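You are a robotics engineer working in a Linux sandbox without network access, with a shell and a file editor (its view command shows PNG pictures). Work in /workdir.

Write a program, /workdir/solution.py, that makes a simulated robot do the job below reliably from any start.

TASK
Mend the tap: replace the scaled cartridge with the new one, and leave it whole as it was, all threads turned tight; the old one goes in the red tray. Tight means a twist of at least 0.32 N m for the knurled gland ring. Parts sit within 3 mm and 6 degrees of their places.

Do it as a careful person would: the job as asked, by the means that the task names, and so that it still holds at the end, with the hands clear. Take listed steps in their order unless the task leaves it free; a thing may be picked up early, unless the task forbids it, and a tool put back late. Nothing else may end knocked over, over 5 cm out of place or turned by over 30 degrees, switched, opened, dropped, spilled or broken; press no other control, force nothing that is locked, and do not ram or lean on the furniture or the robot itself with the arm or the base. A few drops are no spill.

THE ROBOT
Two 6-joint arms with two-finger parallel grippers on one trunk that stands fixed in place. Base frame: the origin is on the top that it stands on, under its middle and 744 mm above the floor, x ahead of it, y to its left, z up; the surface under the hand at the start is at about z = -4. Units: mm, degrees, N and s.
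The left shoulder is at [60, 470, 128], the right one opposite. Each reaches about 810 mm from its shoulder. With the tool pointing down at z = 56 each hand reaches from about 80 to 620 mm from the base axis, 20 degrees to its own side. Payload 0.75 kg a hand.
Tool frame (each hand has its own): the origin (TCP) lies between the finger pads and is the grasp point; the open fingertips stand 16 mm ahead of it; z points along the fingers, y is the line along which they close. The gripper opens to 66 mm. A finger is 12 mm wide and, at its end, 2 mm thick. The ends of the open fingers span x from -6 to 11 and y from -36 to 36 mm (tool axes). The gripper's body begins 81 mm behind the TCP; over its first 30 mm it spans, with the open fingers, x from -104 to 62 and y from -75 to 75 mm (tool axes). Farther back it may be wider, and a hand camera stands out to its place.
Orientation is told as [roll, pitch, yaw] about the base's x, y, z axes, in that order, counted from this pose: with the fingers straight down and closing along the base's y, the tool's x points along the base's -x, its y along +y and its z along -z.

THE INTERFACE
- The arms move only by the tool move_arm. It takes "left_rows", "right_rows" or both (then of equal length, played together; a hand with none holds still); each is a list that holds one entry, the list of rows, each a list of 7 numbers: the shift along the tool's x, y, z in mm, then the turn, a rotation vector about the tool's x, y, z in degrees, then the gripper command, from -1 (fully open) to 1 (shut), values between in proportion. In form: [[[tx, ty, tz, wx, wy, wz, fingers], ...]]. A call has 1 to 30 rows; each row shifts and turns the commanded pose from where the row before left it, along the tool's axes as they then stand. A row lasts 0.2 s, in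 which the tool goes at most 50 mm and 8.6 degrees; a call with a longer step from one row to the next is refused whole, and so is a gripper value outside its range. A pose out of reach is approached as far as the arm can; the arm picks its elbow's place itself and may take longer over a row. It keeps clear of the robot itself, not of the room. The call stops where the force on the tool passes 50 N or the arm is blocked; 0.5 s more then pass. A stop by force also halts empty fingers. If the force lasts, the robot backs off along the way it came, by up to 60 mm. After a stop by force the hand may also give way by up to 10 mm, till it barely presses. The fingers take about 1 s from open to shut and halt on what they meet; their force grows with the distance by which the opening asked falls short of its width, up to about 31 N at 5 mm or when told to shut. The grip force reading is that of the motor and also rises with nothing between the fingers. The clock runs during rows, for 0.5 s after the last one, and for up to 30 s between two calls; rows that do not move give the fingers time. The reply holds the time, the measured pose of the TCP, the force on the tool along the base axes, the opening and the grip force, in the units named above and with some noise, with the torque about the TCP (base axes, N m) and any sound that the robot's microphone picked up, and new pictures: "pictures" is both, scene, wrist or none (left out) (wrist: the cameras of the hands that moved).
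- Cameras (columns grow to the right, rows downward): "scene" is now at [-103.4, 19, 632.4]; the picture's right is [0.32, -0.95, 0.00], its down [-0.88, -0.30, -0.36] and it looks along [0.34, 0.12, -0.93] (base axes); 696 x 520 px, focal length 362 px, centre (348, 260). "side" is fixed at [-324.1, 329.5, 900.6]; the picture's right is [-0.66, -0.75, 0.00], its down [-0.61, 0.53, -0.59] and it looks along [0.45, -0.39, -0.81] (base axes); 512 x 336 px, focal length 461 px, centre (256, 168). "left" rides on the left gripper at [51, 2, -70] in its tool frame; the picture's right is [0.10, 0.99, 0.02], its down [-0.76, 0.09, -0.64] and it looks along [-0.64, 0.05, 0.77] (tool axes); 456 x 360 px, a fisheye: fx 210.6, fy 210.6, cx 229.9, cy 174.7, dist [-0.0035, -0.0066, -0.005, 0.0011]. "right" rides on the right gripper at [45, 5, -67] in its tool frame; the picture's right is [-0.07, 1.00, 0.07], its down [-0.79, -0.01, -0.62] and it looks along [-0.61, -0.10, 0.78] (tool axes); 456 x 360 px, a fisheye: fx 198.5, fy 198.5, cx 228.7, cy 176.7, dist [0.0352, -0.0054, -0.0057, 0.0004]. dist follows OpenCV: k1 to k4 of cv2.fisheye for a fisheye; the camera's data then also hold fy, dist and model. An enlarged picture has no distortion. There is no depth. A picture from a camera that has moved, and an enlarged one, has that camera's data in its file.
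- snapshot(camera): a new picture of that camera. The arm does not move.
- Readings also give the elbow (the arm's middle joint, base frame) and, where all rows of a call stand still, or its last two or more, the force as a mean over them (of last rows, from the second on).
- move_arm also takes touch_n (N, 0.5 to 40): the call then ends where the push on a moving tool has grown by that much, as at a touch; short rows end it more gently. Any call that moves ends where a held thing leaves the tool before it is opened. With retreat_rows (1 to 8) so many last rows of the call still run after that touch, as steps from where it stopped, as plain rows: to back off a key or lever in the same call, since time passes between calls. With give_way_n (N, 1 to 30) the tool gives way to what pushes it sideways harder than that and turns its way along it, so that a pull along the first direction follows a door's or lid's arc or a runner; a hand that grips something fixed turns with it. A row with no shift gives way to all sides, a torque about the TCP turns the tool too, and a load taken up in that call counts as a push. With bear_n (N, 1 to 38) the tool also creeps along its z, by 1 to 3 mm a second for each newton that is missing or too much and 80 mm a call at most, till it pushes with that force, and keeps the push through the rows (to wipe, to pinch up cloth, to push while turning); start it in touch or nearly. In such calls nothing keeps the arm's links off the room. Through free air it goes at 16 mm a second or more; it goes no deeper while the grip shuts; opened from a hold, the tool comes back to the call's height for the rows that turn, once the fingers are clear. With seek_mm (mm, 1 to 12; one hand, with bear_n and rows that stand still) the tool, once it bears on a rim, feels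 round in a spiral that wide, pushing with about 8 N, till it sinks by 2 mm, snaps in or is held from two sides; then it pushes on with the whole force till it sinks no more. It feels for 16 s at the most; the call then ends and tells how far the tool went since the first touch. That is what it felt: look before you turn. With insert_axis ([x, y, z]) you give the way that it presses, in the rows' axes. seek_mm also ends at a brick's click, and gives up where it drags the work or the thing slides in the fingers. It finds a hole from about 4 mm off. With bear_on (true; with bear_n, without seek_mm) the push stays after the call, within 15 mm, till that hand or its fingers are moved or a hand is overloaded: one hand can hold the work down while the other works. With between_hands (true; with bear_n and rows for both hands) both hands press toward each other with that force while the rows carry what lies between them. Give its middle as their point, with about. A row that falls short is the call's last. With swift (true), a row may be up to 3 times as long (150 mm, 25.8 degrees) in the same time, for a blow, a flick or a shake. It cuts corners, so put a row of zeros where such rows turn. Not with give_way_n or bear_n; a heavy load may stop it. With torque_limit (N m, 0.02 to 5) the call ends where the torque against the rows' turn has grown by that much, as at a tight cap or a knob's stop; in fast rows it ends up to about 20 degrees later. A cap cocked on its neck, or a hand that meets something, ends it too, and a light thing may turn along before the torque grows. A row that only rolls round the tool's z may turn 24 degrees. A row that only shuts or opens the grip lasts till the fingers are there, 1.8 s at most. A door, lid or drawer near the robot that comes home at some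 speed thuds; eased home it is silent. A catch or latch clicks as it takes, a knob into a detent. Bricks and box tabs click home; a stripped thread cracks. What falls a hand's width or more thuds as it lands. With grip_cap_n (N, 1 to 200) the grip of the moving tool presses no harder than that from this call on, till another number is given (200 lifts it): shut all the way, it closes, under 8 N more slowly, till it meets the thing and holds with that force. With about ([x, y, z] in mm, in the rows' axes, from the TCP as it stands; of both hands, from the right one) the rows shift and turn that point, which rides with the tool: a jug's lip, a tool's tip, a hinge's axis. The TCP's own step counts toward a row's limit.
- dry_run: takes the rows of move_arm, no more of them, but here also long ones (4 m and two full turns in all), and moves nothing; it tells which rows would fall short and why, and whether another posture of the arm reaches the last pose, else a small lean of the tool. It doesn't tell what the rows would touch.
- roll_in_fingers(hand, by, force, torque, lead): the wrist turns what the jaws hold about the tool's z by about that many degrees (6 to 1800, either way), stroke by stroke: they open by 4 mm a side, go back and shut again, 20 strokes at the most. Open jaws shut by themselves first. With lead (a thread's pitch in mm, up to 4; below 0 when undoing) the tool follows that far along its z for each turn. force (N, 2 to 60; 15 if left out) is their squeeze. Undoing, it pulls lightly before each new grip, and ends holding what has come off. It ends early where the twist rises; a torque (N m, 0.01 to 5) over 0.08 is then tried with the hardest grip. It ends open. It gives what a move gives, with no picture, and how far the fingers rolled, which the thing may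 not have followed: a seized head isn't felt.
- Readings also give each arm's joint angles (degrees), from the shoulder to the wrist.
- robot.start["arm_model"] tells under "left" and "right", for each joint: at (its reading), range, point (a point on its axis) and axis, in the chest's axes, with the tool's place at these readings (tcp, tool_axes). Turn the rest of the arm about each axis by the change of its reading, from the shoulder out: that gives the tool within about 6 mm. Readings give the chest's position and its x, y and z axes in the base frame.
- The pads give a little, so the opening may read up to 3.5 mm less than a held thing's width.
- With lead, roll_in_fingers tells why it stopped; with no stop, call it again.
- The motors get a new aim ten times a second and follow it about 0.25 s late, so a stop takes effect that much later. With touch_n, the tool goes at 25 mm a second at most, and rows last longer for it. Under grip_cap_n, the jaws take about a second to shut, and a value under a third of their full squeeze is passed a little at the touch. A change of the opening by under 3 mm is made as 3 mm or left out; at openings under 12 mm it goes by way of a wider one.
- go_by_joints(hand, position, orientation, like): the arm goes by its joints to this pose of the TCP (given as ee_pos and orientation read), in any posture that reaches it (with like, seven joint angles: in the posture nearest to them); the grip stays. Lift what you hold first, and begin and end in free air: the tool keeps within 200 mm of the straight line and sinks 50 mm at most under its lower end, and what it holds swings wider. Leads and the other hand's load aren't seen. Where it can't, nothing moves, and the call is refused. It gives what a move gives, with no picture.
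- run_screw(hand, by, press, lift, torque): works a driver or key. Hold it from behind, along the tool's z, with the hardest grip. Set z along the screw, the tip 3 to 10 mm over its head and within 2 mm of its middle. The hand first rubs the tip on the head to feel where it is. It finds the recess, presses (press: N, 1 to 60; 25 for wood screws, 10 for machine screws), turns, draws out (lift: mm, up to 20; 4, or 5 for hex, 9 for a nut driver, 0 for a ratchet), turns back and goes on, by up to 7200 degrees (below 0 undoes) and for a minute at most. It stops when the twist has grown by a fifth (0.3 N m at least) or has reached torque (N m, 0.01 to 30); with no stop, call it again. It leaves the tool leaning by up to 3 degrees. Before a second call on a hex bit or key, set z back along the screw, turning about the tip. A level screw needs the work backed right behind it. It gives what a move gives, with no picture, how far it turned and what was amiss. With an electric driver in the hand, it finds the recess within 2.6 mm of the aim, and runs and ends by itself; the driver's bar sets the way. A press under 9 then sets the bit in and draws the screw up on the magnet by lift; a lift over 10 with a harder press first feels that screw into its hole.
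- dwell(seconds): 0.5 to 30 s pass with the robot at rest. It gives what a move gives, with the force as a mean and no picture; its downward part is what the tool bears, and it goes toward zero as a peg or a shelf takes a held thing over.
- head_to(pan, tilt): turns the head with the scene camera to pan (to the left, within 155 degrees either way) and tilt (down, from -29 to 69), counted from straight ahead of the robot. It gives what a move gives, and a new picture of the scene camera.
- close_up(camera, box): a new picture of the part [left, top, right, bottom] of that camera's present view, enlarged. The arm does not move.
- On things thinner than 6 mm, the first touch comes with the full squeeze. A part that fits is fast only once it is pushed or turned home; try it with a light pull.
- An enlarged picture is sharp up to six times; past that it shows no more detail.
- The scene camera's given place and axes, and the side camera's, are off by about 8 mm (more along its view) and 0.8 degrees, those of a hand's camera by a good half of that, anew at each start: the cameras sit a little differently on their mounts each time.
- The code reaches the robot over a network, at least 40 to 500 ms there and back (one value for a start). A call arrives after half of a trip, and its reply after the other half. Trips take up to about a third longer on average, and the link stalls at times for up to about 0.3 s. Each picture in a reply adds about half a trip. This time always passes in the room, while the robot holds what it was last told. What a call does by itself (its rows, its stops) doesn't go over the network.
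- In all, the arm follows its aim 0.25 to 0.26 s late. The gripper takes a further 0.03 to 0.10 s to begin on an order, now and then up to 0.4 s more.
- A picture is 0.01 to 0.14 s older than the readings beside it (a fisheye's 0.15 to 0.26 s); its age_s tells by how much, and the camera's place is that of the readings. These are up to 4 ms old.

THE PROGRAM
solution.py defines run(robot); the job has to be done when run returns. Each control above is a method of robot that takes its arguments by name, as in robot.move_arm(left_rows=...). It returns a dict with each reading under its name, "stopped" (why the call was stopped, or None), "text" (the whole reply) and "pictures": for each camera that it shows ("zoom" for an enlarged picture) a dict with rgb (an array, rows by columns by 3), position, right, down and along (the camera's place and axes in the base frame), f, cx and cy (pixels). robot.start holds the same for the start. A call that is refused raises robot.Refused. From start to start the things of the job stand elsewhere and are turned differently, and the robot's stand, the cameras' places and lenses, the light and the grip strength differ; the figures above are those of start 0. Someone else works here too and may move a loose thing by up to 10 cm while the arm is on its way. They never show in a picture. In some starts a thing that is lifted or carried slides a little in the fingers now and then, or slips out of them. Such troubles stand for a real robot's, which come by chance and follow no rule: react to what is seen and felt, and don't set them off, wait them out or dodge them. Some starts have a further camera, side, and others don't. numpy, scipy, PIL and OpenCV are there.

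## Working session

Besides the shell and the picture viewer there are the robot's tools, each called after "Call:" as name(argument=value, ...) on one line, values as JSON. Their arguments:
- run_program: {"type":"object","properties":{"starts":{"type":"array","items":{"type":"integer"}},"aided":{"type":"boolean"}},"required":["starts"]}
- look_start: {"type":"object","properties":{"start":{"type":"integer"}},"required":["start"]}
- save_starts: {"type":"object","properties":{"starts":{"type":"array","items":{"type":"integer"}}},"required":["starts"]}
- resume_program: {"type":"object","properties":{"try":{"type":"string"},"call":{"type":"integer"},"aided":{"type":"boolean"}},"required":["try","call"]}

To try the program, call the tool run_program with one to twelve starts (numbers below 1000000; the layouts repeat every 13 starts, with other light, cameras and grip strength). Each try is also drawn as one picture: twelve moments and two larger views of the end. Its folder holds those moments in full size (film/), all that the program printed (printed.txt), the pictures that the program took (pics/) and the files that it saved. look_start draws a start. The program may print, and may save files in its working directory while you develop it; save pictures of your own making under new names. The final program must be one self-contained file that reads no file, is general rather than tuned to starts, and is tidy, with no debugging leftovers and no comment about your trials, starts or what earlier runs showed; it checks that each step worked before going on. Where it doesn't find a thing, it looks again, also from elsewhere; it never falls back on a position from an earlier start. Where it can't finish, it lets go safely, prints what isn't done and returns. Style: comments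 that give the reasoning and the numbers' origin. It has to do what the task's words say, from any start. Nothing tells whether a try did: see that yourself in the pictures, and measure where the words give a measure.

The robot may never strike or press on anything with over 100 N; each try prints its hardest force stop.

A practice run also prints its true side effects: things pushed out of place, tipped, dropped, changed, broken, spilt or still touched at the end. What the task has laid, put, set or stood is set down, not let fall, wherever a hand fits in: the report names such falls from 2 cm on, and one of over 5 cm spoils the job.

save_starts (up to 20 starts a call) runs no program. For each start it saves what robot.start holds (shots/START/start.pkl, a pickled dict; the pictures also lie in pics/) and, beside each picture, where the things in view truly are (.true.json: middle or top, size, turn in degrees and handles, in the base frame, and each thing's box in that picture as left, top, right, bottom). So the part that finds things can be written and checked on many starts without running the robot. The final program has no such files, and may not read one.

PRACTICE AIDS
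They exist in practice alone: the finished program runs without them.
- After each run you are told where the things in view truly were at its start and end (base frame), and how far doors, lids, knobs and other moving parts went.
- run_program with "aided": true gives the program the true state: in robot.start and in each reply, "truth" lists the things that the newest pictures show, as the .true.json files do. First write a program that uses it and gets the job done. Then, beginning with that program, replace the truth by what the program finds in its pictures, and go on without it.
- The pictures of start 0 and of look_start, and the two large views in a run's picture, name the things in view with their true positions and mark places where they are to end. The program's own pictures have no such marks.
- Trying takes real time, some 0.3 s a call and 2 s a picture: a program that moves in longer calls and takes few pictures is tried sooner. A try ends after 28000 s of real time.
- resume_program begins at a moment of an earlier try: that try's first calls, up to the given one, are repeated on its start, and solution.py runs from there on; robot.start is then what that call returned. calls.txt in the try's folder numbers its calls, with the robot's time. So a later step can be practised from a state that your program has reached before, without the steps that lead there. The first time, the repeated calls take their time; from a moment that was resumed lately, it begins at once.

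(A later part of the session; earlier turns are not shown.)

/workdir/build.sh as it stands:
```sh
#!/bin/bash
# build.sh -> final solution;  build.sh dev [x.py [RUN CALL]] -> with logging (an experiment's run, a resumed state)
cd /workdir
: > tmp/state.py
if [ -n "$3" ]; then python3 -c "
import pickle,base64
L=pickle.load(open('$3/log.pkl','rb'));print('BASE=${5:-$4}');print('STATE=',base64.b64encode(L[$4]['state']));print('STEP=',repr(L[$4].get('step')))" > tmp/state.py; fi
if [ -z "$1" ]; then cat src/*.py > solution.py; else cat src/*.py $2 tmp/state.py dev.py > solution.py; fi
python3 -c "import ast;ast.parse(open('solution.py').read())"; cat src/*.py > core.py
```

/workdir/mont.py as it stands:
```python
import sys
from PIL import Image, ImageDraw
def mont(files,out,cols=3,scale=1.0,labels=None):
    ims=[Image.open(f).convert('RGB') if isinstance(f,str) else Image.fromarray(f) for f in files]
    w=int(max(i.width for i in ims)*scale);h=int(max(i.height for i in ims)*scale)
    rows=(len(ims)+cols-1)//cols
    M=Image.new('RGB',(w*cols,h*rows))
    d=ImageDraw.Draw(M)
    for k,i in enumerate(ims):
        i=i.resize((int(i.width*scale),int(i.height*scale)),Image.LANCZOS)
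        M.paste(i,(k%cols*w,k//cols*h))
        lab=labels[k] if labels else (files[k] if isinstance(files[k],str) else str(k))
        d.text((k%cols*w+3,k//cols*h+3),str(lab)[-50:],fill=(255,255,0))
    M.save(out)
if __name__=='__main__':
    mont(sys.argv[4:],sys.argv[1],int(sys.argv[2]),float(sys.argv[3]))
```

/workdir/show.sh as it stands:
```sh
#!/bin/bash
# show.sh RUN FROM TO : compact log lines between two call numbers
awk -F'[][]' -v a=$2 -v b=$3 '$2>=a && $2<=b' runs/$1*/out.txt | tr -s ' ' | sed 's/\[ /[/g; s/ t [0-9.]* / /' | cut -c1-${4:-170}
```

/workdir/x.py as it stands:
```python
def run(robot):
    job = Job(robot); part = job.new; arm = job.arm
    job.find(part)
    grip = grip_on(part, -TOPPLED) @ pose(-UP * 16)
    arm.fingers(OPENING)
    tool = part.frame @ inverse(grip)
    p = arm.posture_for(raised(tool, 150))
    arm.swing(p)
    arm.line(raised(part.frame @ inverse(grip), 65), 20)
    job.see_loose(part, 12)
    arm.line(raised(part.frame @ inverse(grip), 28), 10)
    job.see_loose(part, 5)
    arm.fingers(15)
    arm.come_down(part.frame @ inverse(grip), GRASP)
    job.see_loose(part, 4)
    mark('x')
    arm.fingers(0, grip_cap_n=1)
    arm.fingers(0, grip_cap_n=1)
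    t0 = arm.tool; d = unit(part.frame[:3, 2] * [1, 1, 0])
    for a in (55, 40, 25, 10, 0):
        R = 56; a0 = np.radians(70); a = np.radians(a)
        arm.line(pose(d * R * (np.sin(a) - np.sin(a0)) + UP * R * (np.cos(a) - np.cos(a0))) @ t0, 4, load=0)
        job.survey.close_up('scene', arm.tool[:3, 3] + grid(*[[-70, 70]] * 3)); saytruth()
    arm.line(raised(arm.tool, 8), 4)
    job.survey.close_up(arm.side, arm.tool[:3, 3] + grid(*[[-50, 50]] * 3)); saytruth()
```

```bash
cd /workdir && ./show.sh 038_start127 276 335 175 | grep -v "^\[[0-9]*\] l " | awk 'NR<70'; ./show.sh 038_start127 515 532 175 | grep "SEE\|TROU"; cat p2.py
```

```text
[276] ===== insert_new
[277] r [276.6 -391. 329.6] [0.7 -0.3 19.9] F [-8.1 -4.4 -12.6] Tz 0.05 w 31.9 0.1
[279] SEE loose new share 0.67 moved [-0.42 -1.76 4.23] [0.73 0.25] centre [167.9 -260.2 13.7] tilt 82.2 ([171.0, -258.0, 10.0], 82)
[280] r [277.5 -391. 329.8] [0.6 -0.2 19.9] F [-7.4 -2. -13.1] Tz 0.02 w 29.1 0.1
[282] r [190. -259.9 183.7] [0.3 -19.9 -0.7] F [3.9 11. 6.1] Tz -0.15 w 29.1 0.1
[283] r [191.1 -258.6 111.6] [0.3 -19.9 -0.4] F [-1.7 3.2 8.7] Tz -0.12 w 29.1 0.0
[284] SEE loose new share 0.63 moved [-2.09 -0.97 -1.52] [-0.51 -0.12] centre [166.1 -260.9 14.8] tilt 81.9 ([171.0, -258.0, 10.0], 82)
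[285] r [189.5 -259.2 61.7] [0.4 -19.9 -0.4] F [1.5 2.2 7. ] Tz -0.16 w 29.1 0.1
[286] SEE loose new share 0.71 moved [-0.62 0.88 0.01] [0.72 0.33] centre [166. -260.4 13.3] tilt 82.3 ([171.0, -258.0, 10.0], 82)
[287] r [189.3 -259.4 60.6] [0.4 -20.1 -0.3] F [-0.2 2.3 4.6] Tz -0.02 w 15.0 0.1
[288] r [189. -260.1 34.6] [0.2 -20.2 -0.9] F [2.5 2.5 8. ] Tz -0.22 w 15.0 0.1
[289] r [188.3 -259.6 28.6] [0.1 -20.1 -0.9] F [0. 2.9 7.7] Tz -0.2 w 15.0 0.1
[290] r [188.4 -260. 28.4] [0.1 -20. -0.8] F [-1.2 2.3 0.3] Tz -0.03 w 15.0 0.1
[291] SEE loose new share 0.67 moved [1.09 0.44 -0.32] [-1.14 0.16] centre [165.9 -259.3 11.6] tilt 82.2 ([170.0, -257.0, 10.0], 82)
[292] r [188.4 -260.4 28.2] [0. -19.9 -0.8] F [-1.2 3. 1.9] Tz -0.06 w 6.3 32.7
[293] r [188.5 -259.6 39.5] [-0.2 -19.8 -0.8] F [0. -1.1 -11.2] Tz 0.18 w 6.3 33.0
[294] SEE held new share 0.72 moved [-2.8 -0.21 -1.36] [-0.23 7.93] centre [164.6 -259.4 22.5] tilt 90.1 ([169.0, -257.0, 21.0], 89)
[295] r [187.9 -259.9 182.6] [-0. -20. -0.9] F [-0.5 0.4 -10.7] Tz 0.16 w 6.3 32.4
[296] r [276.4 -392.7 330. ] [0.3 0.4 20.1] F [-3.5 0.2 0.1] Tz -0.03 w 6.3 33.0
[299] r [81.7 -254.6 182.6] [-0.3 -27.6 168.3] F [4.1 6.6 -0.2] Tz -0.13 w 6.3 33.3
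[301] r [80. -254.5 53.1] [-0.5 -27.7 169.2] F [1.9 2. 6.9] Tz 0.22 w 6.3 32.8
[302] SEE held new share 0.82 moved [4.69 0.21 0.29] [0.17 -4.17] centre [100.5 -258.3 30.5] tilt 78.0 ([103.0, -255.0, 30.0], 76)
[303] r [80.6 -253.5 39.5] [-0. -23.8 168.8] F [2.8 1.8 6.9] Tz 0.04 w 6.3 33.3
[304] r [79.8 -253.4 38.6] [-0. -23.7 168.8] F [2.1 3.1 6.2] Tz 0.18 w 6.3 32.7
[305] r [79.4 -254.1 36.9] [0.1 -23.8 168.8] F [0.2 1.1 6.2] Tz 0.05 w 6.3 33.2
[306] r [79.6 -254.6 35.2] [0.4 -23.9 168.7] F [-0.7 -2.8 5.1] Tz 0.14 w 6.3 33.4
[307] r [80.1 -254.4 34.5] [0.1 -23.7 168.9] F [1.6 3.6 5.6] Tz 0.22 w 6.3 32.9
[308] r [80.1 -254.2 33.5] [0.1 -23.7 168.8] F [0.4 -0.3 6.5] Tz 0.18 w 6.3 33.4
[309] r [80.4 -253.7 32.2] [0.1 -23.7 168.8] F [0.2 0. 6.6] Tz 0.21 w 6.3 33.3
[310] r [80.4 -253.7 31.8] [-0. -23.7 169. ] F [2.8 3.7 6.5] Tz 0.23 w 6.3 33.3
[311] r [80.9 -254.4 30. ] [-0.2 -23.5 169.1] F [2.5 4.7 8.4] Tz 0.11 w 6.3 33.3
[312] r [80.3 -254.1 29.5] [-0.1 -23.5 168.8] F [-0.3 -7.2 9.3] Tz 0.25 w 6.3 32.9
[313] r [80.5 -253.1 29.1] [-0.3 -23.5 168.7] F [-0.6 -0.8 12.7] Tz 0.23 w 6.3 33.0
[314] r [80.8 -253.4 28.8] [-0.2 -23.3 169.1] F [0.9 1.1 13. ] Tz 0.01 w 6.3 32.7
[315] r [80.8 -253.6 28.8] [-0.2 -23.3 168.8] F [1.2 -2.7 0.2] Tz 0.02 w 6.3 33.0
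[316] r [80.8 -253.8 28.8] [-0.1 -23.2 169. ] F [0.8 0.1 -3.7] Tz -0.14 w 21.3 0.1
[317] r [81.9 -253.7 183. ] [-0.1 -23.1 168.8] F [-0.4 0.7 -9.8] Tz -0.17 w 21.3 0.1
[318] r [82.4 -254.2 183.5] [-0.1 -22.9 168.8] F [-0.3 0.6 -9.3] Tz -0.2 w 29.3 0.1
[320] r [71. -250.4 184.5] [-0.3 32.5 168.2] F [3. -3. -1.] Tz -0.17 w 29.3 0.1
[321] r [68.8 -250.6 106.7] [-0.1 32. 168.7] F [-0.7 1.2 6.9] Tz -0.18 w 29.3 0.0
[322] SEE loose new share 0.73 moved [-0.23 -1.35 -5.6 ] [-0.71 -0.21] centre [107.7 -258.1 12.4] tilt 81.8 ([110.0, -256.0, 10.0], 82)
[323] r [74.8 -250.7 56.7] [-0.1 32. 169.3] F [-2.9 2.9 8.1] Tz -0.19 w 29.3 0.1
[324] SEE loose new share 0.74 moved [1.22 -0.33 -0. ] [-0.21 -0.33] centre [107.6 -257.9 11.8] tilt 81.7 ([110.0, -256.0, 10.0], 82)
[325] r [75.4 -251. 56.5] [-0.1 32.2 169.6] F [-1.3 0.3 4.7] Tz -0.05 w 15.4 0.1
[326] r [75.2 -251.3 30.9] [0.1 32. 169.7] F [-1.2 2.7 6.8] Tz -0.2 w 15.4 0.1
[327] r [75.1 -251.3 25. ] [0.1 31.9 169.7] F [-2.2 3.8 7.5] Tz -0.17 w 15.4 0.1
[328] SEE loose new share 0.76 moved [1.9 0.04 -0.22] [0.1 -0.35] centre [107.6 -257.9 11.1] tilt 81.6 ([110.0, -256.0, 10.0], 82)
[329] r [75.1 -251.1 24.9] [-0.1 31.9 169.4] F [0.7 1.9 5.6] Tz -0.04 w 6.3 32.8
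[330] r [75.4 -250.5 36. ] [-0.3 32.1 169.3] F [1.8 -2.3 -10.6] Tz 0.19 w 6.3 32.9
[331] SEE held new share 0.88 moved [2.79 0.39 -0.53] [0.35 -0.9 ] centre [108.3 -256.7 21.7] tilt 81.2 ([110.0, -255.0, 21.0], 82)
[332] r [75.3 -250.9 181. ] [-0.4 32.4 169.3] F [-0.2 -1.2 -9.5] Tz 0.21 w 6.3 33.1
[333] r [277.3 -392.2 327.9] [0.4 0.3 19.9] F [0.2 0. -10.5] Tz -0.02 w 6.3 33.3
[520] SEE loose knob share 0.75 moved [-0.1 -1.32 -0.12] [-0.01 -0.05] centre [191.3 -228.9 9.3] tilt 0.1 ([195.0, -226.0, 7.0], 0)
[522] SEE loose knob share 0.0 moved [0.32 -0.67 -0. ] [0. 0.] centre [190.6 -229.2 9.4] tilt 0.0 ([204.0, -278.0, 7.0], 0)
[522] TROUBLE the knob is not where it was ['push_knob', 'bring', 'fetch', 'pick_up']
[527] SEE loose knob share 0.0 moved [3. -15. -0.] [0. 0.] centre [194.3 -243.9 9.4] tilt 0.0 ([204.0, -278.0, 7.0], 0)
[528] SEE loose knob share 0.74 moved [5.73 -4.75 1.45] [-0.14 -0.25] centre [202.2 -280.9 11.2] tilt 0.3 ([204.0, -278.0, 7.0], 0)
import sys,pickle,cv2,glob
from mont import mont
ims=[];lab=[];cache={}
for a in sys.argv[3:]:
    run,idx=a.split(':')
    d=sorted(glob.glob('runs/'+run.replace('_','_start')))[0]
    L=cache.setdefault(d,None) or pickle.load(open(d+'/log.pkl','rb')); cache[d]=L
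    for q in idx.split(','):
      for i in range(int(q.split('-')[0]),int(q.split('-')[-1])+1):
        if i<len(L):
            for c,p in L[i]['r']['pictures'].items():
                im=p['rgb'].copy()
                D=L[i].get('draw',[])
                for px,sh in sorted(D,key=lambda d:d[1])[-1:] if len(D)>2 else D:
                    for x,y in px:
                        if abs(x)+abs(y)<5000: cv2.circle(im,(int(x*8),int(y*8)),8,(0,255,0) if sh>.6 else (255,0,0),-1,cv2.LINE_AA,3)
                if im.shape[1]==696: im=cv2.resize(im,(480,360),interpolation=cv2.INTER_AREA)
                ims.append(im);lab.append(f"{run.split('_')[1]}:{i} {L[i]['k'].get('camera',c)}")
mont(ims,'tmp/a.png',int(sys.argv[1]),float(sys.argv[2]),lab)
```

```bash
cd /workdir && ./show.sh 038_start127 334 372 150 | grep -v "^\[[0-9]*\] l " | awk 'NR<70' | sed 's/ Tz [-0-9.]*//'; rm -f tmp/a.png; python3 p2.py 5 0.6 038_127:279-362
```

```text
[336] r [262.2 -398.3 178.9] [-1. -48.8 -72.4] F [4. 4.9 2.8] w 6.3 32.9
[337] r [92.8 -255.9 180.1] [-0.2 -49.3 -11.2] F [-0.9 3.6 3.3] w 6.3 33.3
[339] r [91.8 -254.6 83.5] [-0.6 -49.1 -10.4] F [-3.8 2.4 6.4] w 6.3 32.9
[340] SEE held new share 0.78 moved [2.93 -0.41 -2.44] [-0.22 -1.48] centre [102.7 -257. 45.9] tilt 1.5 ([104.0, -255.0, 45.0], 2)
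[341] r [91.5 -255.6 71.9] [0. -47.7 -11. ] F [-3.1 3. 5.6] w 6.3 32.8
[342] r [91.4 -255.4 70.9] [0.1 -47.6 -11.3] F [0.7 -1.6 5.4] w 6.3 33.0
[343] r [91.2 -255.1 69.9] [0.2 -47.5 -11.3] F [-1.9 1.9 5.3] w 6.3 32.5
[344] r [91.2 -255.3 69.5] [0.1 -47.5 -11.2] F [-3. 2.5 6.3] w 6.3 33.2
[345] r [89.8 -256.2 66.3] [-0.1 -46.9 -11.6] F [-0.3 2.1 6.3] w 6.3 33.0
[346] r [91.6 -255.4 65.1] [0.1 -47.5 -11.3] F [-0.9 1.8 7.4] w 6.3 32.9
[347] r [91.9 -255.3 65.1] [0. -47.7 -11.1] F [3.5 -8.3 7.2] w 6.3 33.4
[348] r [91.7 -255.4 65. ] [0.1 -47.7 -11.1] F [3.2 -1.9 15.5] w 6.3 33.4
[349] r [91.9 -255.4 65.1] [0.1 -47.7 -11.2] F [3.3 -5.8 -2.3] w 6.3 33.1
[350] r [91.9 -255.4 65.1] [0.1 -47.7 -11.2] F [3. -4.1 -3.5] w 32.3 0.0
[351] r [90.7 -255.5 183.7] [-0.1 -47.4 -11. ] F [1.4 -0.2 -9.3] w 32.3 0.1
[353] r [90.8 -255.3 184.2] [0.3 -47.6 -11.4] F [1.4 1.5 -8. ] w 40.3 0.0
[355] r [102. -254. 184.1] [-0.2 -0.4 78.9] F [-0.9 1.4 -4.9] w 40.3 0.1
[356] r [101.8 -253.6 184.5] [-0.1 -0.6 79. ] F [-0.8 1.7 -3.9] w 40.3 0.0
[357] r [102.4 -256.4 94.6] [-0.1 0.1 78.8] F [-0.4 1.5 7.2] w 40.3 0.1
[358] SEE loose new share 0.75 moved [-0.44 1.85 -0.98] [-0.12 -0.24] centre [100. -258.2 27.1] tilt 0.3 ([103.0, -255.0, 26.0], 0)
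[359] r [99.9 -256.4 80.8] [-0.1 0.1 78.9] F [1.7 1.4 7.1] w 40.3 0.0
[360] SEE loose new share 0.78 moved [0.04 0.24 -1.27] [-0.09 -0.23] centre [99.7 -258.2 26.8] tilt 0.3 ([103.0, -255.0, 26.0], 0)
[361] r [99.8 -256.5 54.8] [-0. 0. 78.8] F [0.3 2.1 7.9] w 40.3 0.0
[362] r [99.8 -256. 49.3] [-0. 0. 78.8] F [0. 2.6 8. ] w 40.3 0.0
[363] SEE loose new share 0.81 moved [0.31 0.07 -1.82] [-0.15 -0.08] centre [99.6 -258. 26.2] tilt 0.2 ([103.0, -255.0, 26.0], 0)
[364] r [99.7 -256.5 48.9] [-0. 0.1 78.8] F [0.6 1. 9.4] w 17.3 32.9
[365] r [99.4 -256.2 61.3] [-0.1 0.2 78.6] F [-1.2 1. -11.9] w 17.3 33.2
[366] SEE held new share 0.85 moved [0.87 -0.3 -1.99] [-0.22 -0.91] centre [99.4 -257.3 38.4] tilt 0.8 ([102.0, -255.0, 38.0], 0)
[367] r [99.1 -255.8 182.4] [-0.2 0.3 78.5] F [1.8 -0.3 -10.8] w 17.3 32.8
[369] r [136.4 -105.6 181.8] [0.3 0.9 78.5] F [-4. -13.4 -7.6] w 17.3 32.9
[370] fit sight_tap share 0.89 moved [0.38 -0.2 0.02] [0.33 0.32 0. ]
[371] SEE held new share 0.66 moved [-1.69 0.76 -2.12] [0.68 1.86] centre [135.5 -107.5 156.9] tilt 2.0 ([139.0, -104.0, 156.0], 1)
[372] r [137.8 -105.8 155.7] [-0.3 -0.5 78.2] F [3.9 14.3 2.9] w 17.3 33.0
```

View /workdir/tmp/a.png

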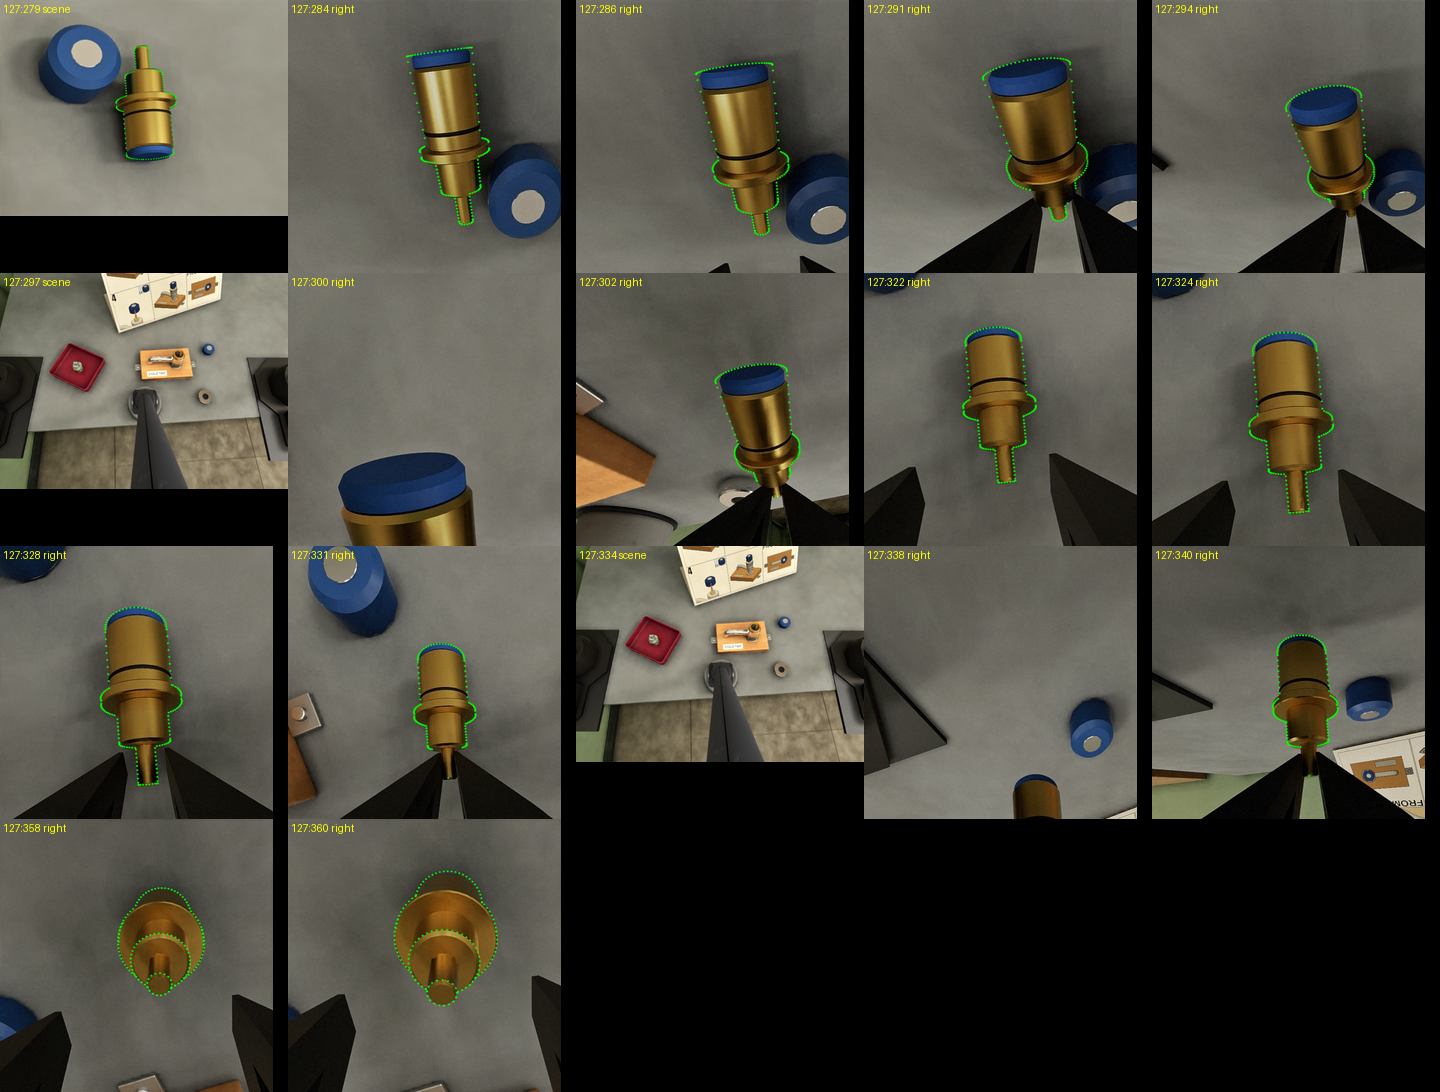

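```bash
cd /workdir && ./build.sh dev "" runs/033_start129 244
```

```text
(no output)
```

Call:
resume_program(try="033_start129", call=244, aided=true)

```text
start 129: the program ran to its end; ended at 855 s after 304 calls; force stops 0; side effects: none; picture: runs/039_start129/film.png
truly, at the start (base frame, mm): new cartridge middle [127.0, -345.0, 32.0], turned -115.0 degrees; knurled gland ring middle [128.0, -122.0, 100.0], turned -2.0 degrees; blue tap knob middle [128.0, -122.0, 132.0], turned -93.0 degrees; scaled cartridge middle [128.0, -122.0, 102.0], turned -93.0 degrees; red tray top [128.0, 156.0, 3.0], turned -61.0 degrees; leaflet middle [401.0, -256.0, 136.0], turned -109.0 degrees
truly, at the end (base frame, mm): new cartridge middle [128.0, -122.0, 102.0], turned -91.0 degrees; knurled gland ring middle [128.0, -122.0, 100.0], turned -21.0 degrees; blue tap knob middle [128.0, -122.0, 132.0], turned 24.0 degrees; scaled cartridge middle [124.0, 155.0, 36.0], turned -59.0 degrees; red tray top [128.0, 156.0, 3.0], turned -61.0 degrees; leaflet middle [401.0, -256.0, 136.0], turned -109.0 degrees; red tray middle [128.0, 156.0, 14.0], turned -61.0 degrees
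The tap is mended.
```

```bash
cd /workdir && ./build.sh dev "" runs/033_start125 234
```

```text
(no output)
```

Call:
resume_program(try="033_start125", call=234, aided=true)

```text
start 125: the program ran to its end; ended at 750 s after 296 calls; force stops 0; side effects: none; picture: runs/040_start125/film.png
truly, at the start (base frame, mm): new cartridge middle [141.0, -292.0, 24.0], turned -99.0 degrees; knurled gland ring middle [119.0, -126.0, 89.0], turned 15.0 degrees; blue tap knob middle [119.0, -126.0, 119.0], turned -90.0 degrees; red tray top [80.0, 201.0, -3.0], turned -50.0 degrees; leaflet middle [379.0, -126.0, 123.0], turned -105.0 degrees
truly, at the end (base frame, mm): new cartridge middle [119.0, -127.0, 91.0], turned -88.0 degrees; knurled gland ring middle [119.0, -126.0, 88.0], turned -67.0 degrees; blue tap knob middle [119.0, -126.0, 119.0], turned -91.0 degrees; scaled cartridge middle [79.0, 196.0, 13.0], turned 170.0 degrees; red tray top [80.0, 201.0, -3.0], turned -50.0 degrees; leaflet middle [379.0, -126.0, 123.0], turned -105.0 degrees; red tray middle [80.0, 201.0, 9.0], turned -50.0 degrees
306 insert_new Trouble: stopped in row 7 (right hand): the held thing left the tool; the commanded pose is now the measured one
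The tap is mended.
```

```bash
cd /workdir && ./build.sh dev "" runs/033_start132 224
```

```text
(no output)
```

Call:
resume_program(try="033_start132", call=224, aided=true)

```text
start 132: the program ran to its end; ended at 785 s after 274 calls; force stops 0; side effects: none; picture: runs/041_start132/film.png
truly, at the start (base frame, mm): new cartridge middle [158.0, -313.0, 22.0], turned -94.0 degrees; knurled gland ring middle [137.0, -90.0, 88.0], turned 109.0 degrees; blue tap knob middle [137.0, -90.0, 119.0], turned -81.0 degrees; red tray top [48.0, 228.0, -6.0], turned -111.0 degrees; leaflet middle [358.0, -244.0, 125.0], turned -69.0 degrees
truly, at the end (base frame, mm): new cartridge middle [137.0, -90.0, 90.0], turned -97.0 degrees; knurled gland ring middle [137.0, -90.0, 87.0], turned 147.0 degrees; blue tap knob middle [137.0, -90.0, 119.0], turned 153.0 degrees; scaled cartridge middle [49.0, 224.0, 9.0], turned 53.0 degrees; red tray top [48.0, 227.0, -6.0], turned -111.0 degrees; leaflet middle [358.0, -244.0, 125.0], turned -69.0 degrees; red tray middle [48.0, 227.0, 5.0], turned -111.0 degrees
238 bin_old Trouble: the old cartridge is not where it was
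The tap is mended.
```

```bash
cd /workdir && ./build.sh dev "" runs/036_start106 237
```

```text
(no output)
```

Call:
resume_program(try="036_start106", call=237, aided=true)

```text
start 106: the program ran to its end; ended at 1005 s after 366 calls; force stops 0; side effects: none; picture: runs/042_start106/film.png
truly, at the start (base frame, mm): new cartridge middle [158.0, -313.0, 22.0], turned -94.0 degrees; knurled gland ring middle [137.0, -90.0, 88.0], turned 109.0 degrees; blue tap knob middle [137.0, -90.0, 119.0], turned -81.0 degrees; red tray top [48.0, 228.0, -6.0], turned -111.0 degrees; leaflet middle [358.0, -244.0, 125.0], turned -69.0 degrees
truly, at the end (base frame, mm): new cartridge middle [137.0, -90.0, 90.0], turned 100.0 degrees; knurled gland ring middle [137.0, -90.0, 87.0], turned 139.0 degrees; blue tap knob middle [137.0, -90.0, 119.0], turned -82.0 degrees; scaled cartridge middle [47.0, 224.0, 9.0], turned 49.0 degrees; red tray top [48.0, 228.0, -6.0], turned -111.0 degrees; leaflet middle [358.0, -244.0, 125.0], turned -69.0 degrees; red tray middle [48.0, 228.0, 5.0], turned -111.0 degrees
248 bin_old Trouble: the old cartridge is not where it was
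262 bin_old Trouble: the old cartridge is not where it was
276 bin_old Trouble: the old cartridge is not where it was
337 insert_new Trouble: stopped in row 12 (right hand): the held thing left the tool; the commanded pose is now the measured one
392 insert_new Trouble: stopped in row 9 (right hand): the held thing left the tool; the commanded pose is now the measured one
The tap is mended.
```

```bash
cd /workdir && ./show.sh 042_start106 237 470 165 | grep "SEE\|TROU\|====" | sed 's/moved.*centre//' | cut -c1-130; echo; ./show.sh 040_start125 295 345 165 | grep "SEE\|TROU\|====" | sed 's/moved.*centre//'| cut -c1-130; echo;  ./show.sh 041_start132 224 262 165 | grep "SEE\|TROU\|====" | sed 's/moved.*centre//'| cut -c1-130
```

```text
[237] ===== bin_old
[241] SEE loose scaled share 0.61  [114.7 82.9 8.3] tilt 81.8 ([112.0, 84.0, 6.0], 82)
[248] SEE loose scaled share 0.48  [115. 84.2 8.7] tilt 82.1 ([112.0, 84.0, 6.0], 82)
[248] TROUBLE the old cartridge is not where it was ['bin_old', 'fetch', 'pick_up', 'see_loose']
[249] ===== bin_old
[254] SEE loose scaled share 0.2  [117.3 67.8 34.3] tilt 0.0 ([112.0, 84.0, 6.0], 82)
[255] SEE loose scaled share 0.6  [114.7 82.9 8.2] tilt 81.8 ([112.0, 84.0, 6.0], 82)
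[262] SEE loose scaled share 0.47  [115.2 84.1 9. ] tilt 82.2 ([112.0, 84.0, 6.0], 82)
[262] TROUBLE the old cartridge is not where it was ['bin_old', 'fetch', 'pick_up', 'see_loose']
[263] ===== bin_old
[268] SEE loose scaled share 0.19  [117.2 67.8 34.2] tilt 0.1 ([112.0, 84.0, 6.0], 82)
[269] SEE loose scaled share 0.57  [114.7 82.9 8.1] tilt 81.8 ([112.0, 84.0, 6.0], 82)
[276] SEE loose scaled share 0.49  [115.2 84.3 8.9] tilt 82.1 ([112.0, 84.0, 6.0], 82)
[276] TROUBLE the old cartridge is not where it was ['bin_old', 'fetch', 'pick_up', 'see_loose']
[277] ===== bin_old
[282] SEE loose scaled share 0.27  [122.8 58.4 19.1] tilt 82.0 ([112.0, 84.0, 6.0], 82)
[283] SEE loose scaled share 0.51  [114.4 82.4 8.5] tilt 82.1 ([112.0, 84.0, 6.0], 82)
[290] SEE loose scaled share 0.52  [114.8 84.2 8.5] tilt 82.2 ([112.0, 84.0, 6.0], 82)
[292] SEE loose scaled share 0.56  [115.4 84.3 8.6] tilt 82.2 ([112.0, 84.0, 6.0], 82)
[296] SEE loose scaled share 0.65  [115.4 84.2 7.3] tilt 82.0 ([112.0, 84.0, 6.0], 82)
[299] SEE held scaled share 0.62  [115.6 88.6 15.1] tilt 82.0 ([112.0, 88.0, 14.0], 82)
[305] SEE held scaled share 0.74  [52.9 228.8 32.8] tilt 86.1 ([49.0, 227.0, 32.0], 83)
[320] ===== insert_new
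[322] SEE loose new share 0.86  [159.3 -311.1 23.5] tilt 0.5 ([158.0, -313.0, 22.0], 0)
[328] SEE loose new share 0.85  [157.4 -312.4 21.9] tilt 0.5 ([158.0, -313.0, 22.0], 0)
[330] SEE loose new share 0.79  [157.5 -312.2 21.7] tilt 0.6 ([158.0, -313.0, 22.0], 0)
[333] SEE loose new share 0.84  [157.4 -312.6 21.4] tilt 0.5 ([158.0, -313.0, 22.0], 0)
[336] SEE held new share 0.87  [156. -313.3 33.1] tilt 0.7 ([157.0, -314.0, 34.0], 0)
[337] TROUBLE stopped in row 12 (right hand): the held thing left the tool; the commanded pose is now the measured one ['insert_ne
[339] ===== insert_new
[342] SEE loose new share 0.73  [217.6 -340.9 8.6] tilt 82.0 ([217.0, -343.0, 6.0], 82)
[347] SEE loose new share 0.74  [216.2 -343.8 7.4] tilt 81.8 ([217.0, -343.0, 6.0], 82)
[349] SEE loose new share 0.72  [216.1 -343.2 5.9] tilt 81.6 ([217.0, -343.0, 6.0], 82)
[353] SEE loose new share 0.84  [216.6 -343.4 6.3] tilt 81.7 ([217.0, -343.0, 5.0], 82)
[356] SEE held new share 0.0  [217.1 -340.7 19.8] tilt 82.5 ([217.0, -340.0, 17.0], 83)
[364] SEE held new share 0.0  [39.6 -276.8 28. ] tilt 82.5 ([40.0, -278.0, 22.0], 75)
[382] SEE loose new share 0.64  [42.1 -275.1 7. ] tilt 81.8 ([42.0, -277.0, 5.0], 82)
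[384] SEE loose new share 0.61  [42.3 -275.1 6.2] tilt 81.7 ([42.0, -277.0, 5.0], 82)
[388] SEE loose new share 0.73  [42.4 -275.1 5.4] tilt 81.6 ([42.0, -277.0, 5.0], 82)
[391] SEE held new share 0.89  [43.4 -274.8 15.6] tilt 81.3 ([43.0, -276.0, 16.0], 82)
[392] TROUBLE stopped in row 9 (right hand): the held thing left the tool; the commanded pose is now the measured one ['insert_new
[395] ===== insert_new
[399] SEE loose new share 0.77  [48.6 -273.7 23.6] tilt 0.4 ([47.0, -276.0, 22.0], 0)
[405] SEE loose new share 0.75  [47.3 -274.4 21.2] tilt 0.6 ([47.0, -276.0, 22.0], 0)
[407] SEE loose new share 0.82  [47.2 -274.3 21.3] tilt 0.6 ([47.0, -276.0, 22.0], 0)
[410] SEE loose new share 0.77  [46.8 -274.7 21.7] tilt 0.4 ([47.0, -276.0, 22.0], 0)
[413] SEE held new share 0.78  [46.5 -274. 32.1] tilt 0.9 ([46.0, -276.0, 33.0], 1)
[418] SEE held new share 0.75  [138.4 -90.1 152.8] tilt 0.7 ([137.0, -91.0, 153.0], 1)
[420] SEE held new share 0.69  [138.2 -89.3 129.5] tilt 0.4 ([137.0, -90.0, 130.0], 1)
[461] ===== screw_ring
[464] SEE loose ring share 0.84  [27.4 -162.9 2.1] tilt 0.4 ([26.0, -165.0, -2.0], 0)
[470] SEE loose ring share 0.67  [26.9 -162.9 -1.4] tilt 0.3 ([26.0, -165.0, -2.0], 0)

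[296] SEE loose new share 0.84  [140.1 -290.8 25. ] tilt 0.7 ([141.0, -292.0, 24.0], 0)
[298] SEE loose new share 0.78  [140.4 -291.1 25.1] tilt 0.4 ([141.0, -292.0, 24.0], 0)
[302] SEE loose new share 0.83  [140.6 -290.9 24.8] tilt 0.5 ([141.0, -292.0, 24.0], 0)
[305] SEE held new share 0.86  [141.1 -289.7 36.4] tilt 0.7 ([142.0, -291.0, 36.0], 0)
[306] TROUBLE stopped in row 7 (right hand): the held thing left the tool; the commanded pose is now the measured one ['insert_new
[309] ===== insert_new
[312] SEE loose new share 0.17  [75. -83.8 27.1] tilt 0.0 ([142.0, -293.0, 24.0], 0)
[313] SEE loose new share 0.85  [141.2 -291.6 27.1] tilt 0.6 ([142.0, -293.0, 24.0], 0)
[319] SEE loose new share 0.87  [140.9 -291.5 25.3] tilt 0.7 ([142.0, -293.0, 24.0], 0)
[321] SEE loose new share 0.78  [141.1 -291.6 25.2] tilt 0.6 ([142.0, -293.0, 24.0], 0)
[325] SEE loose new share 0.88  [141.4 -291.2 24.8] tilt 0.6 ([142.0, -293.0, 24.0], 0)
[328] SEE held new share 0.91  [140.8 -292. 36.6] tilt 0.9 ([142.0, -293.0, 36.0], 0)
[333] SEE held new share 0.76  [114.7 -123.4 158.9] tilt 0.7 ([117.0, -124.0, 157.0], 1)
[335] SEE held new share 0.74  [119.9 -125.9 133.9] tilt 0.4 ([122.0, -127.0, 132.0], 0)

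[224] ===== bin_old
[228] SEE loose scaled share 0.29  [124.8 -9.2 48.1] tilt 0.1 ([190.0, 68.0, 6.0], 82)
[229] SEE loose scaled share 0.53  [193.3 67.4 7.5] tilt 82.1 ([190.0, 68.0, 6.0], 82)
[236] SEE loose scaled share 0.5  [193.6 68.4 7.6] tilt 82.1 ([190.0, 68.0, 6.0], 82)
[238] SEE loose scaled share 0.48  [193.7 68.5 7.6] tilt 82.2 ([190.0, 68.0, 6.0], 82)
[238] TROUBLE the old cartridge is not where it was ['bin_old', 'fetch', 'pick_up', 'see_loose']
[239] ===== bin_old
[244] SEE loose scaled share 0.31  [182.2 51.4 18.2] tilt 82.0 ([190.0, 68.0, 6.0], 82)
[245] SEE loose scaled share 0.53  [193.6 67.7 6.9] tilt 82.3 ([190.0, 68.0, 6.0], 82)
[251] SEE loose scaled share 0.7  [194.2 69. 5.9] tilt 81.7 ([190.0, 68.0, 6.0], 82)
[253] SEE loose scaled share 0.72  [193.9 69.8 4.9] tilt 81.8 ([190.0, 68.0, 6.0], 82)
[259] SEE loose scaled share 0.61  [193.3 69.7 4.4] tilt 81.7 ([190.0, 68.0, 6.0], 82)
[262] SEE held scaled share 0.71  [193. 73.3 13.2] tilt 81.2 ([190.0, 71.0, 14.0], 82)
```

```bash
cd /workdir && ./show.sh 042_start106 334 339 230 | cut -c1-230; ./show.sh 042_start106 389 394 200; ./show.sh 042_start106 353 380 130 | sed 's/ Tz [-0-9.]*//'; grep -h "held thing left\|has left the fingers" runs/0[23][0-9]_*/out.txt | grep TROUBLE | sed 's/the commanded.*one//' | cut -c1-170; rm -f tmp/a.png; python3 p2.py 5 0.6 042_106:241,248,290,292,296,299,305,347,353,356,364 041_132:229,236,238,251
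```

```text
[334] r [158.1 -309.4 43.2] [0.1 -0.1 78.1] F [0.9 -0.5 7.7] Tz -0.06 w 17.8 32.4
[335] r [156.5 -310.4 55.3] [0.4 -0.1 78.3] F [2.2 2.3 -11.4] Tz -0.01 w 17.8 33.0
[336] SEE held new share 0.87 moved [0.8 -0.24 -2.47] [-0.08 -0.62] centre [156. -313.3 33.1] tilt 0.7 ([157.0, -314.0, 34.0], 0)
[337] r [157.2 -310.2 178.4] [0.3 -0.3 78.2] F [2. 1.3 3.2] Tz 0.02 w 0.0 21.0 heard: thud stopped in row 12 (right hand): the held thing left the tool; the commanded pose is now the measured one
[337] TROUBLE stopped in row 12 (right hand): the held thing left the tool; the commanded pose is now the measured one ['insert_new', 'bring', 'fetch', 'pick_up']
[337] TRUTH scaled:[47, 224, 9] y49 t82 blue:[99, -222, 2] y-29 t0 knurled:[26, -165, -2] y38 t0 new:[217, -343, 6] y-109 t82
[338] r [158.4 -310.5 178.3] [0.1 -0.4 77.7] F [0.2 3.5 -3. ] Tz -0.08 w 0.0 20.8
[339] r [158.5 -310.3 178.3] [0.1 -0.4 77.7] F [4.2 4.9 -0.3] Tz -0.02 w 33.0 0.1
[339] ===== insert_new
[389] r [10. -278.8 20.1] [0.1 32.3 -172.7] F [-2.6 1.6 5.7] Tz -0.19 w 6.6 32.6
[390] r [10.4 -279. 31. ] [0.4 32.2 -172.4] F [-1.3 -0.1 -12.1] Tz 0.18 w 6.6 33.4
[391] SEE held new share 0.89 moved [3.54 0.17 -0.97] [0.28 -0.99] centre [43.4 -274.8 15.6] tilt 81.3 ([43.0, -276.0, 16.0], 82)
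[392] r [11.1 -279.3 122.4] [0.6 32.5 -172.4] F [-0.6 0. 0.9] Tz -0.06 w 0.0 25.8 stopped in row 9 (right hand): the held thing left the tool; the commanded pose is now the measured one
[392] TROUBLE stopped in row 9 (right hand): the held thing left the tool; the commanded pose is now the measured one ['insert_new', 'bring', 'stand_up', 'pick_up']
[392] TRUTH scaled:[47, 224, 9] y49 t82 blue:[99, -222, 2] y-29 t0 knurled:[26, -165, -2] y38 t0 new:[47, -276, 22] y117 t0
[393] r [10.4 -280.2 122.1] [0.9 32.1 -172.4] F [-2.4 0.2 -1.5] Tz -0.09 w 0.0 26.0
[394] r [9.4 -280. 121.8] [0.8 32.2 -172.1] F [-3.3 3.6 0.6] Tz -0.17 w 33.0 0.0
[353] SEE loose new share 0.84 moved [2. -0.51 0.36] [-0.92 -0.32] centre [216.6 -343.4 6.3] tilt 81.7 ([217.0, -343.0, 5.0], 82)
[354] r [233.4 -349.8 21.6] [0. 19.9 155.2] F [-0.8 2.9 8.6] w 6.6 33.2
[355] r [233.5 -348.3 33.4] [-0.1 19.5 155.2] F [1.2 1.5 -13. ] w 6.6 33.9
[356] SEE held new share 0.0 moved [-0. 0. 0.] [0. -0.] centre [217.1 -340.7 19.8] tilt 82.5 ([217.0, -340.0, 17.0], 83)
[357] r [233.4 -348.9 179.1] [-0.5 19.5 155. ] F [2.2 2.6 -8.7] w 6.6 32.8
[358] r [277.6 -393.5 328.9] [-0.2 0.5 19.5] F [-7.5 -4.9 -11.6] w 6.6 33.0
[361] r [22.2 -281.5 176.6] [-0.2 19.5 5.8] F [-0.1 8. 0. ] w 6.6 33.0
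[363] r [21.7 -278.9 41.5] [0.1 19.5 6.7] F [-1.2 0.4 7.1] w 6.6 32.8
[364] SEE held new share 0.0 moved [-0. 0. 0.] [0. 0.] centre [39.6 -276.8 28. ] tilt 82.5 ([40.0, -278.0, 22.0], 75)
[365] r [21.1 -279.2 27.4] [0.1 19.5 6.1] F [2.6 -0.1 9.6] w 6.6 33.3
[366] r [20.6 -280.1 25.9] [-0.2 19.9 6.6] F [-3.2 -6.4 2.4] w 6.6 32.6
[367] r [19.9 -280.3 25. ] [-0.4 20. 6.6] F [-1. -3.1 6.9] w 6.6 33.4
[368] r [20.7 -279.7 24.2] [-0.3 20. 6.7] F [-2.5 -0.9 7.9] w 6.6 33.1
[369] r [21.2 -279.6 23.9] [-0.1 20. 6.8] F [-0.7 2.5 4.8] w 6.6 33.4
[370] r [22.3 -279.3 22.9] [0.1 19.5 6.9] F [0.6 2.1 8.4] w 6.6 33.7
[371] r [22.7 -279.6 21.5] [-0.1 19.4 6.9] F [0.7 1.4 9.3] w 6.6 33.4
[372] r [22.4 -279.7 21. ] [-0.2 19.4 6.8] F [2.8 -1.3 13.2] w 6.6 32.9
[373] r [22.1 -279.2 20.5] [0.1 19.4 7.1] F [2.2 -2.3 15.2] w 6.6 32.8
[374] r [22.3 -278.4 21.4] [0.1 19.4 7.2] F [-3.2 -8.1 -0.8] w 6.6 33.1
[375] r [22.3 -278.3 21.4] [0.1 19.4 7.2] F [-0.7 0.7 -0.4] w 21.4 0.1
[376] r [24.7 -278.5 177.7] [-0.1 18.8 7.4] F [0.6 2.3 -7.9] w 21.4 0.1
[377] r [24.7 -278.4 177.9] [-0.1 18.8 7.4] F [-1.6 2.5 -7.3] w 29.4 0.1
[379] r [0.4 -286.9 175.1] [-2.4 30. 179.7] F [6.8 -7.4 -5.5] w 29.4 0.1
[380] r [5.1 -281.7 177.4] [0.3 32.4 -173.3] F [6.7 -6.9 -3.6] w 29.4 0.1
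[209] TROUBLE stopped in row 8 (left hand): the held thing left the tool;  ['bin_old', 'fetch', 'pick_up', 'rise']
[231] TROUBLE stopped in row 6 (left hand): the held thing left the tool;  ['bin_old', 'fetch', 'pick_up', 'rise']
[273] TROUBLE stopped in row 6 (right hand): the held thing left the tool;  ['insert_new', 'bring', 'fetch', 'pick_up']
[241] TROUBLE stopped in row 10 (right hand): the held thing left the tool;  ['insert_new', 'bring', 'fetch', 'pick_up']
[221] TROUBLE stopped in row 7 (left hand): the held thing left the tool;  ['bin_old', 'fetch', 'pick_up', 'rise']
[234] TROUBLE stopped in row 7 (left hand): the held thing left the tool;  ['bin_old', 'fetch', 'pick_up', 'rise']
```

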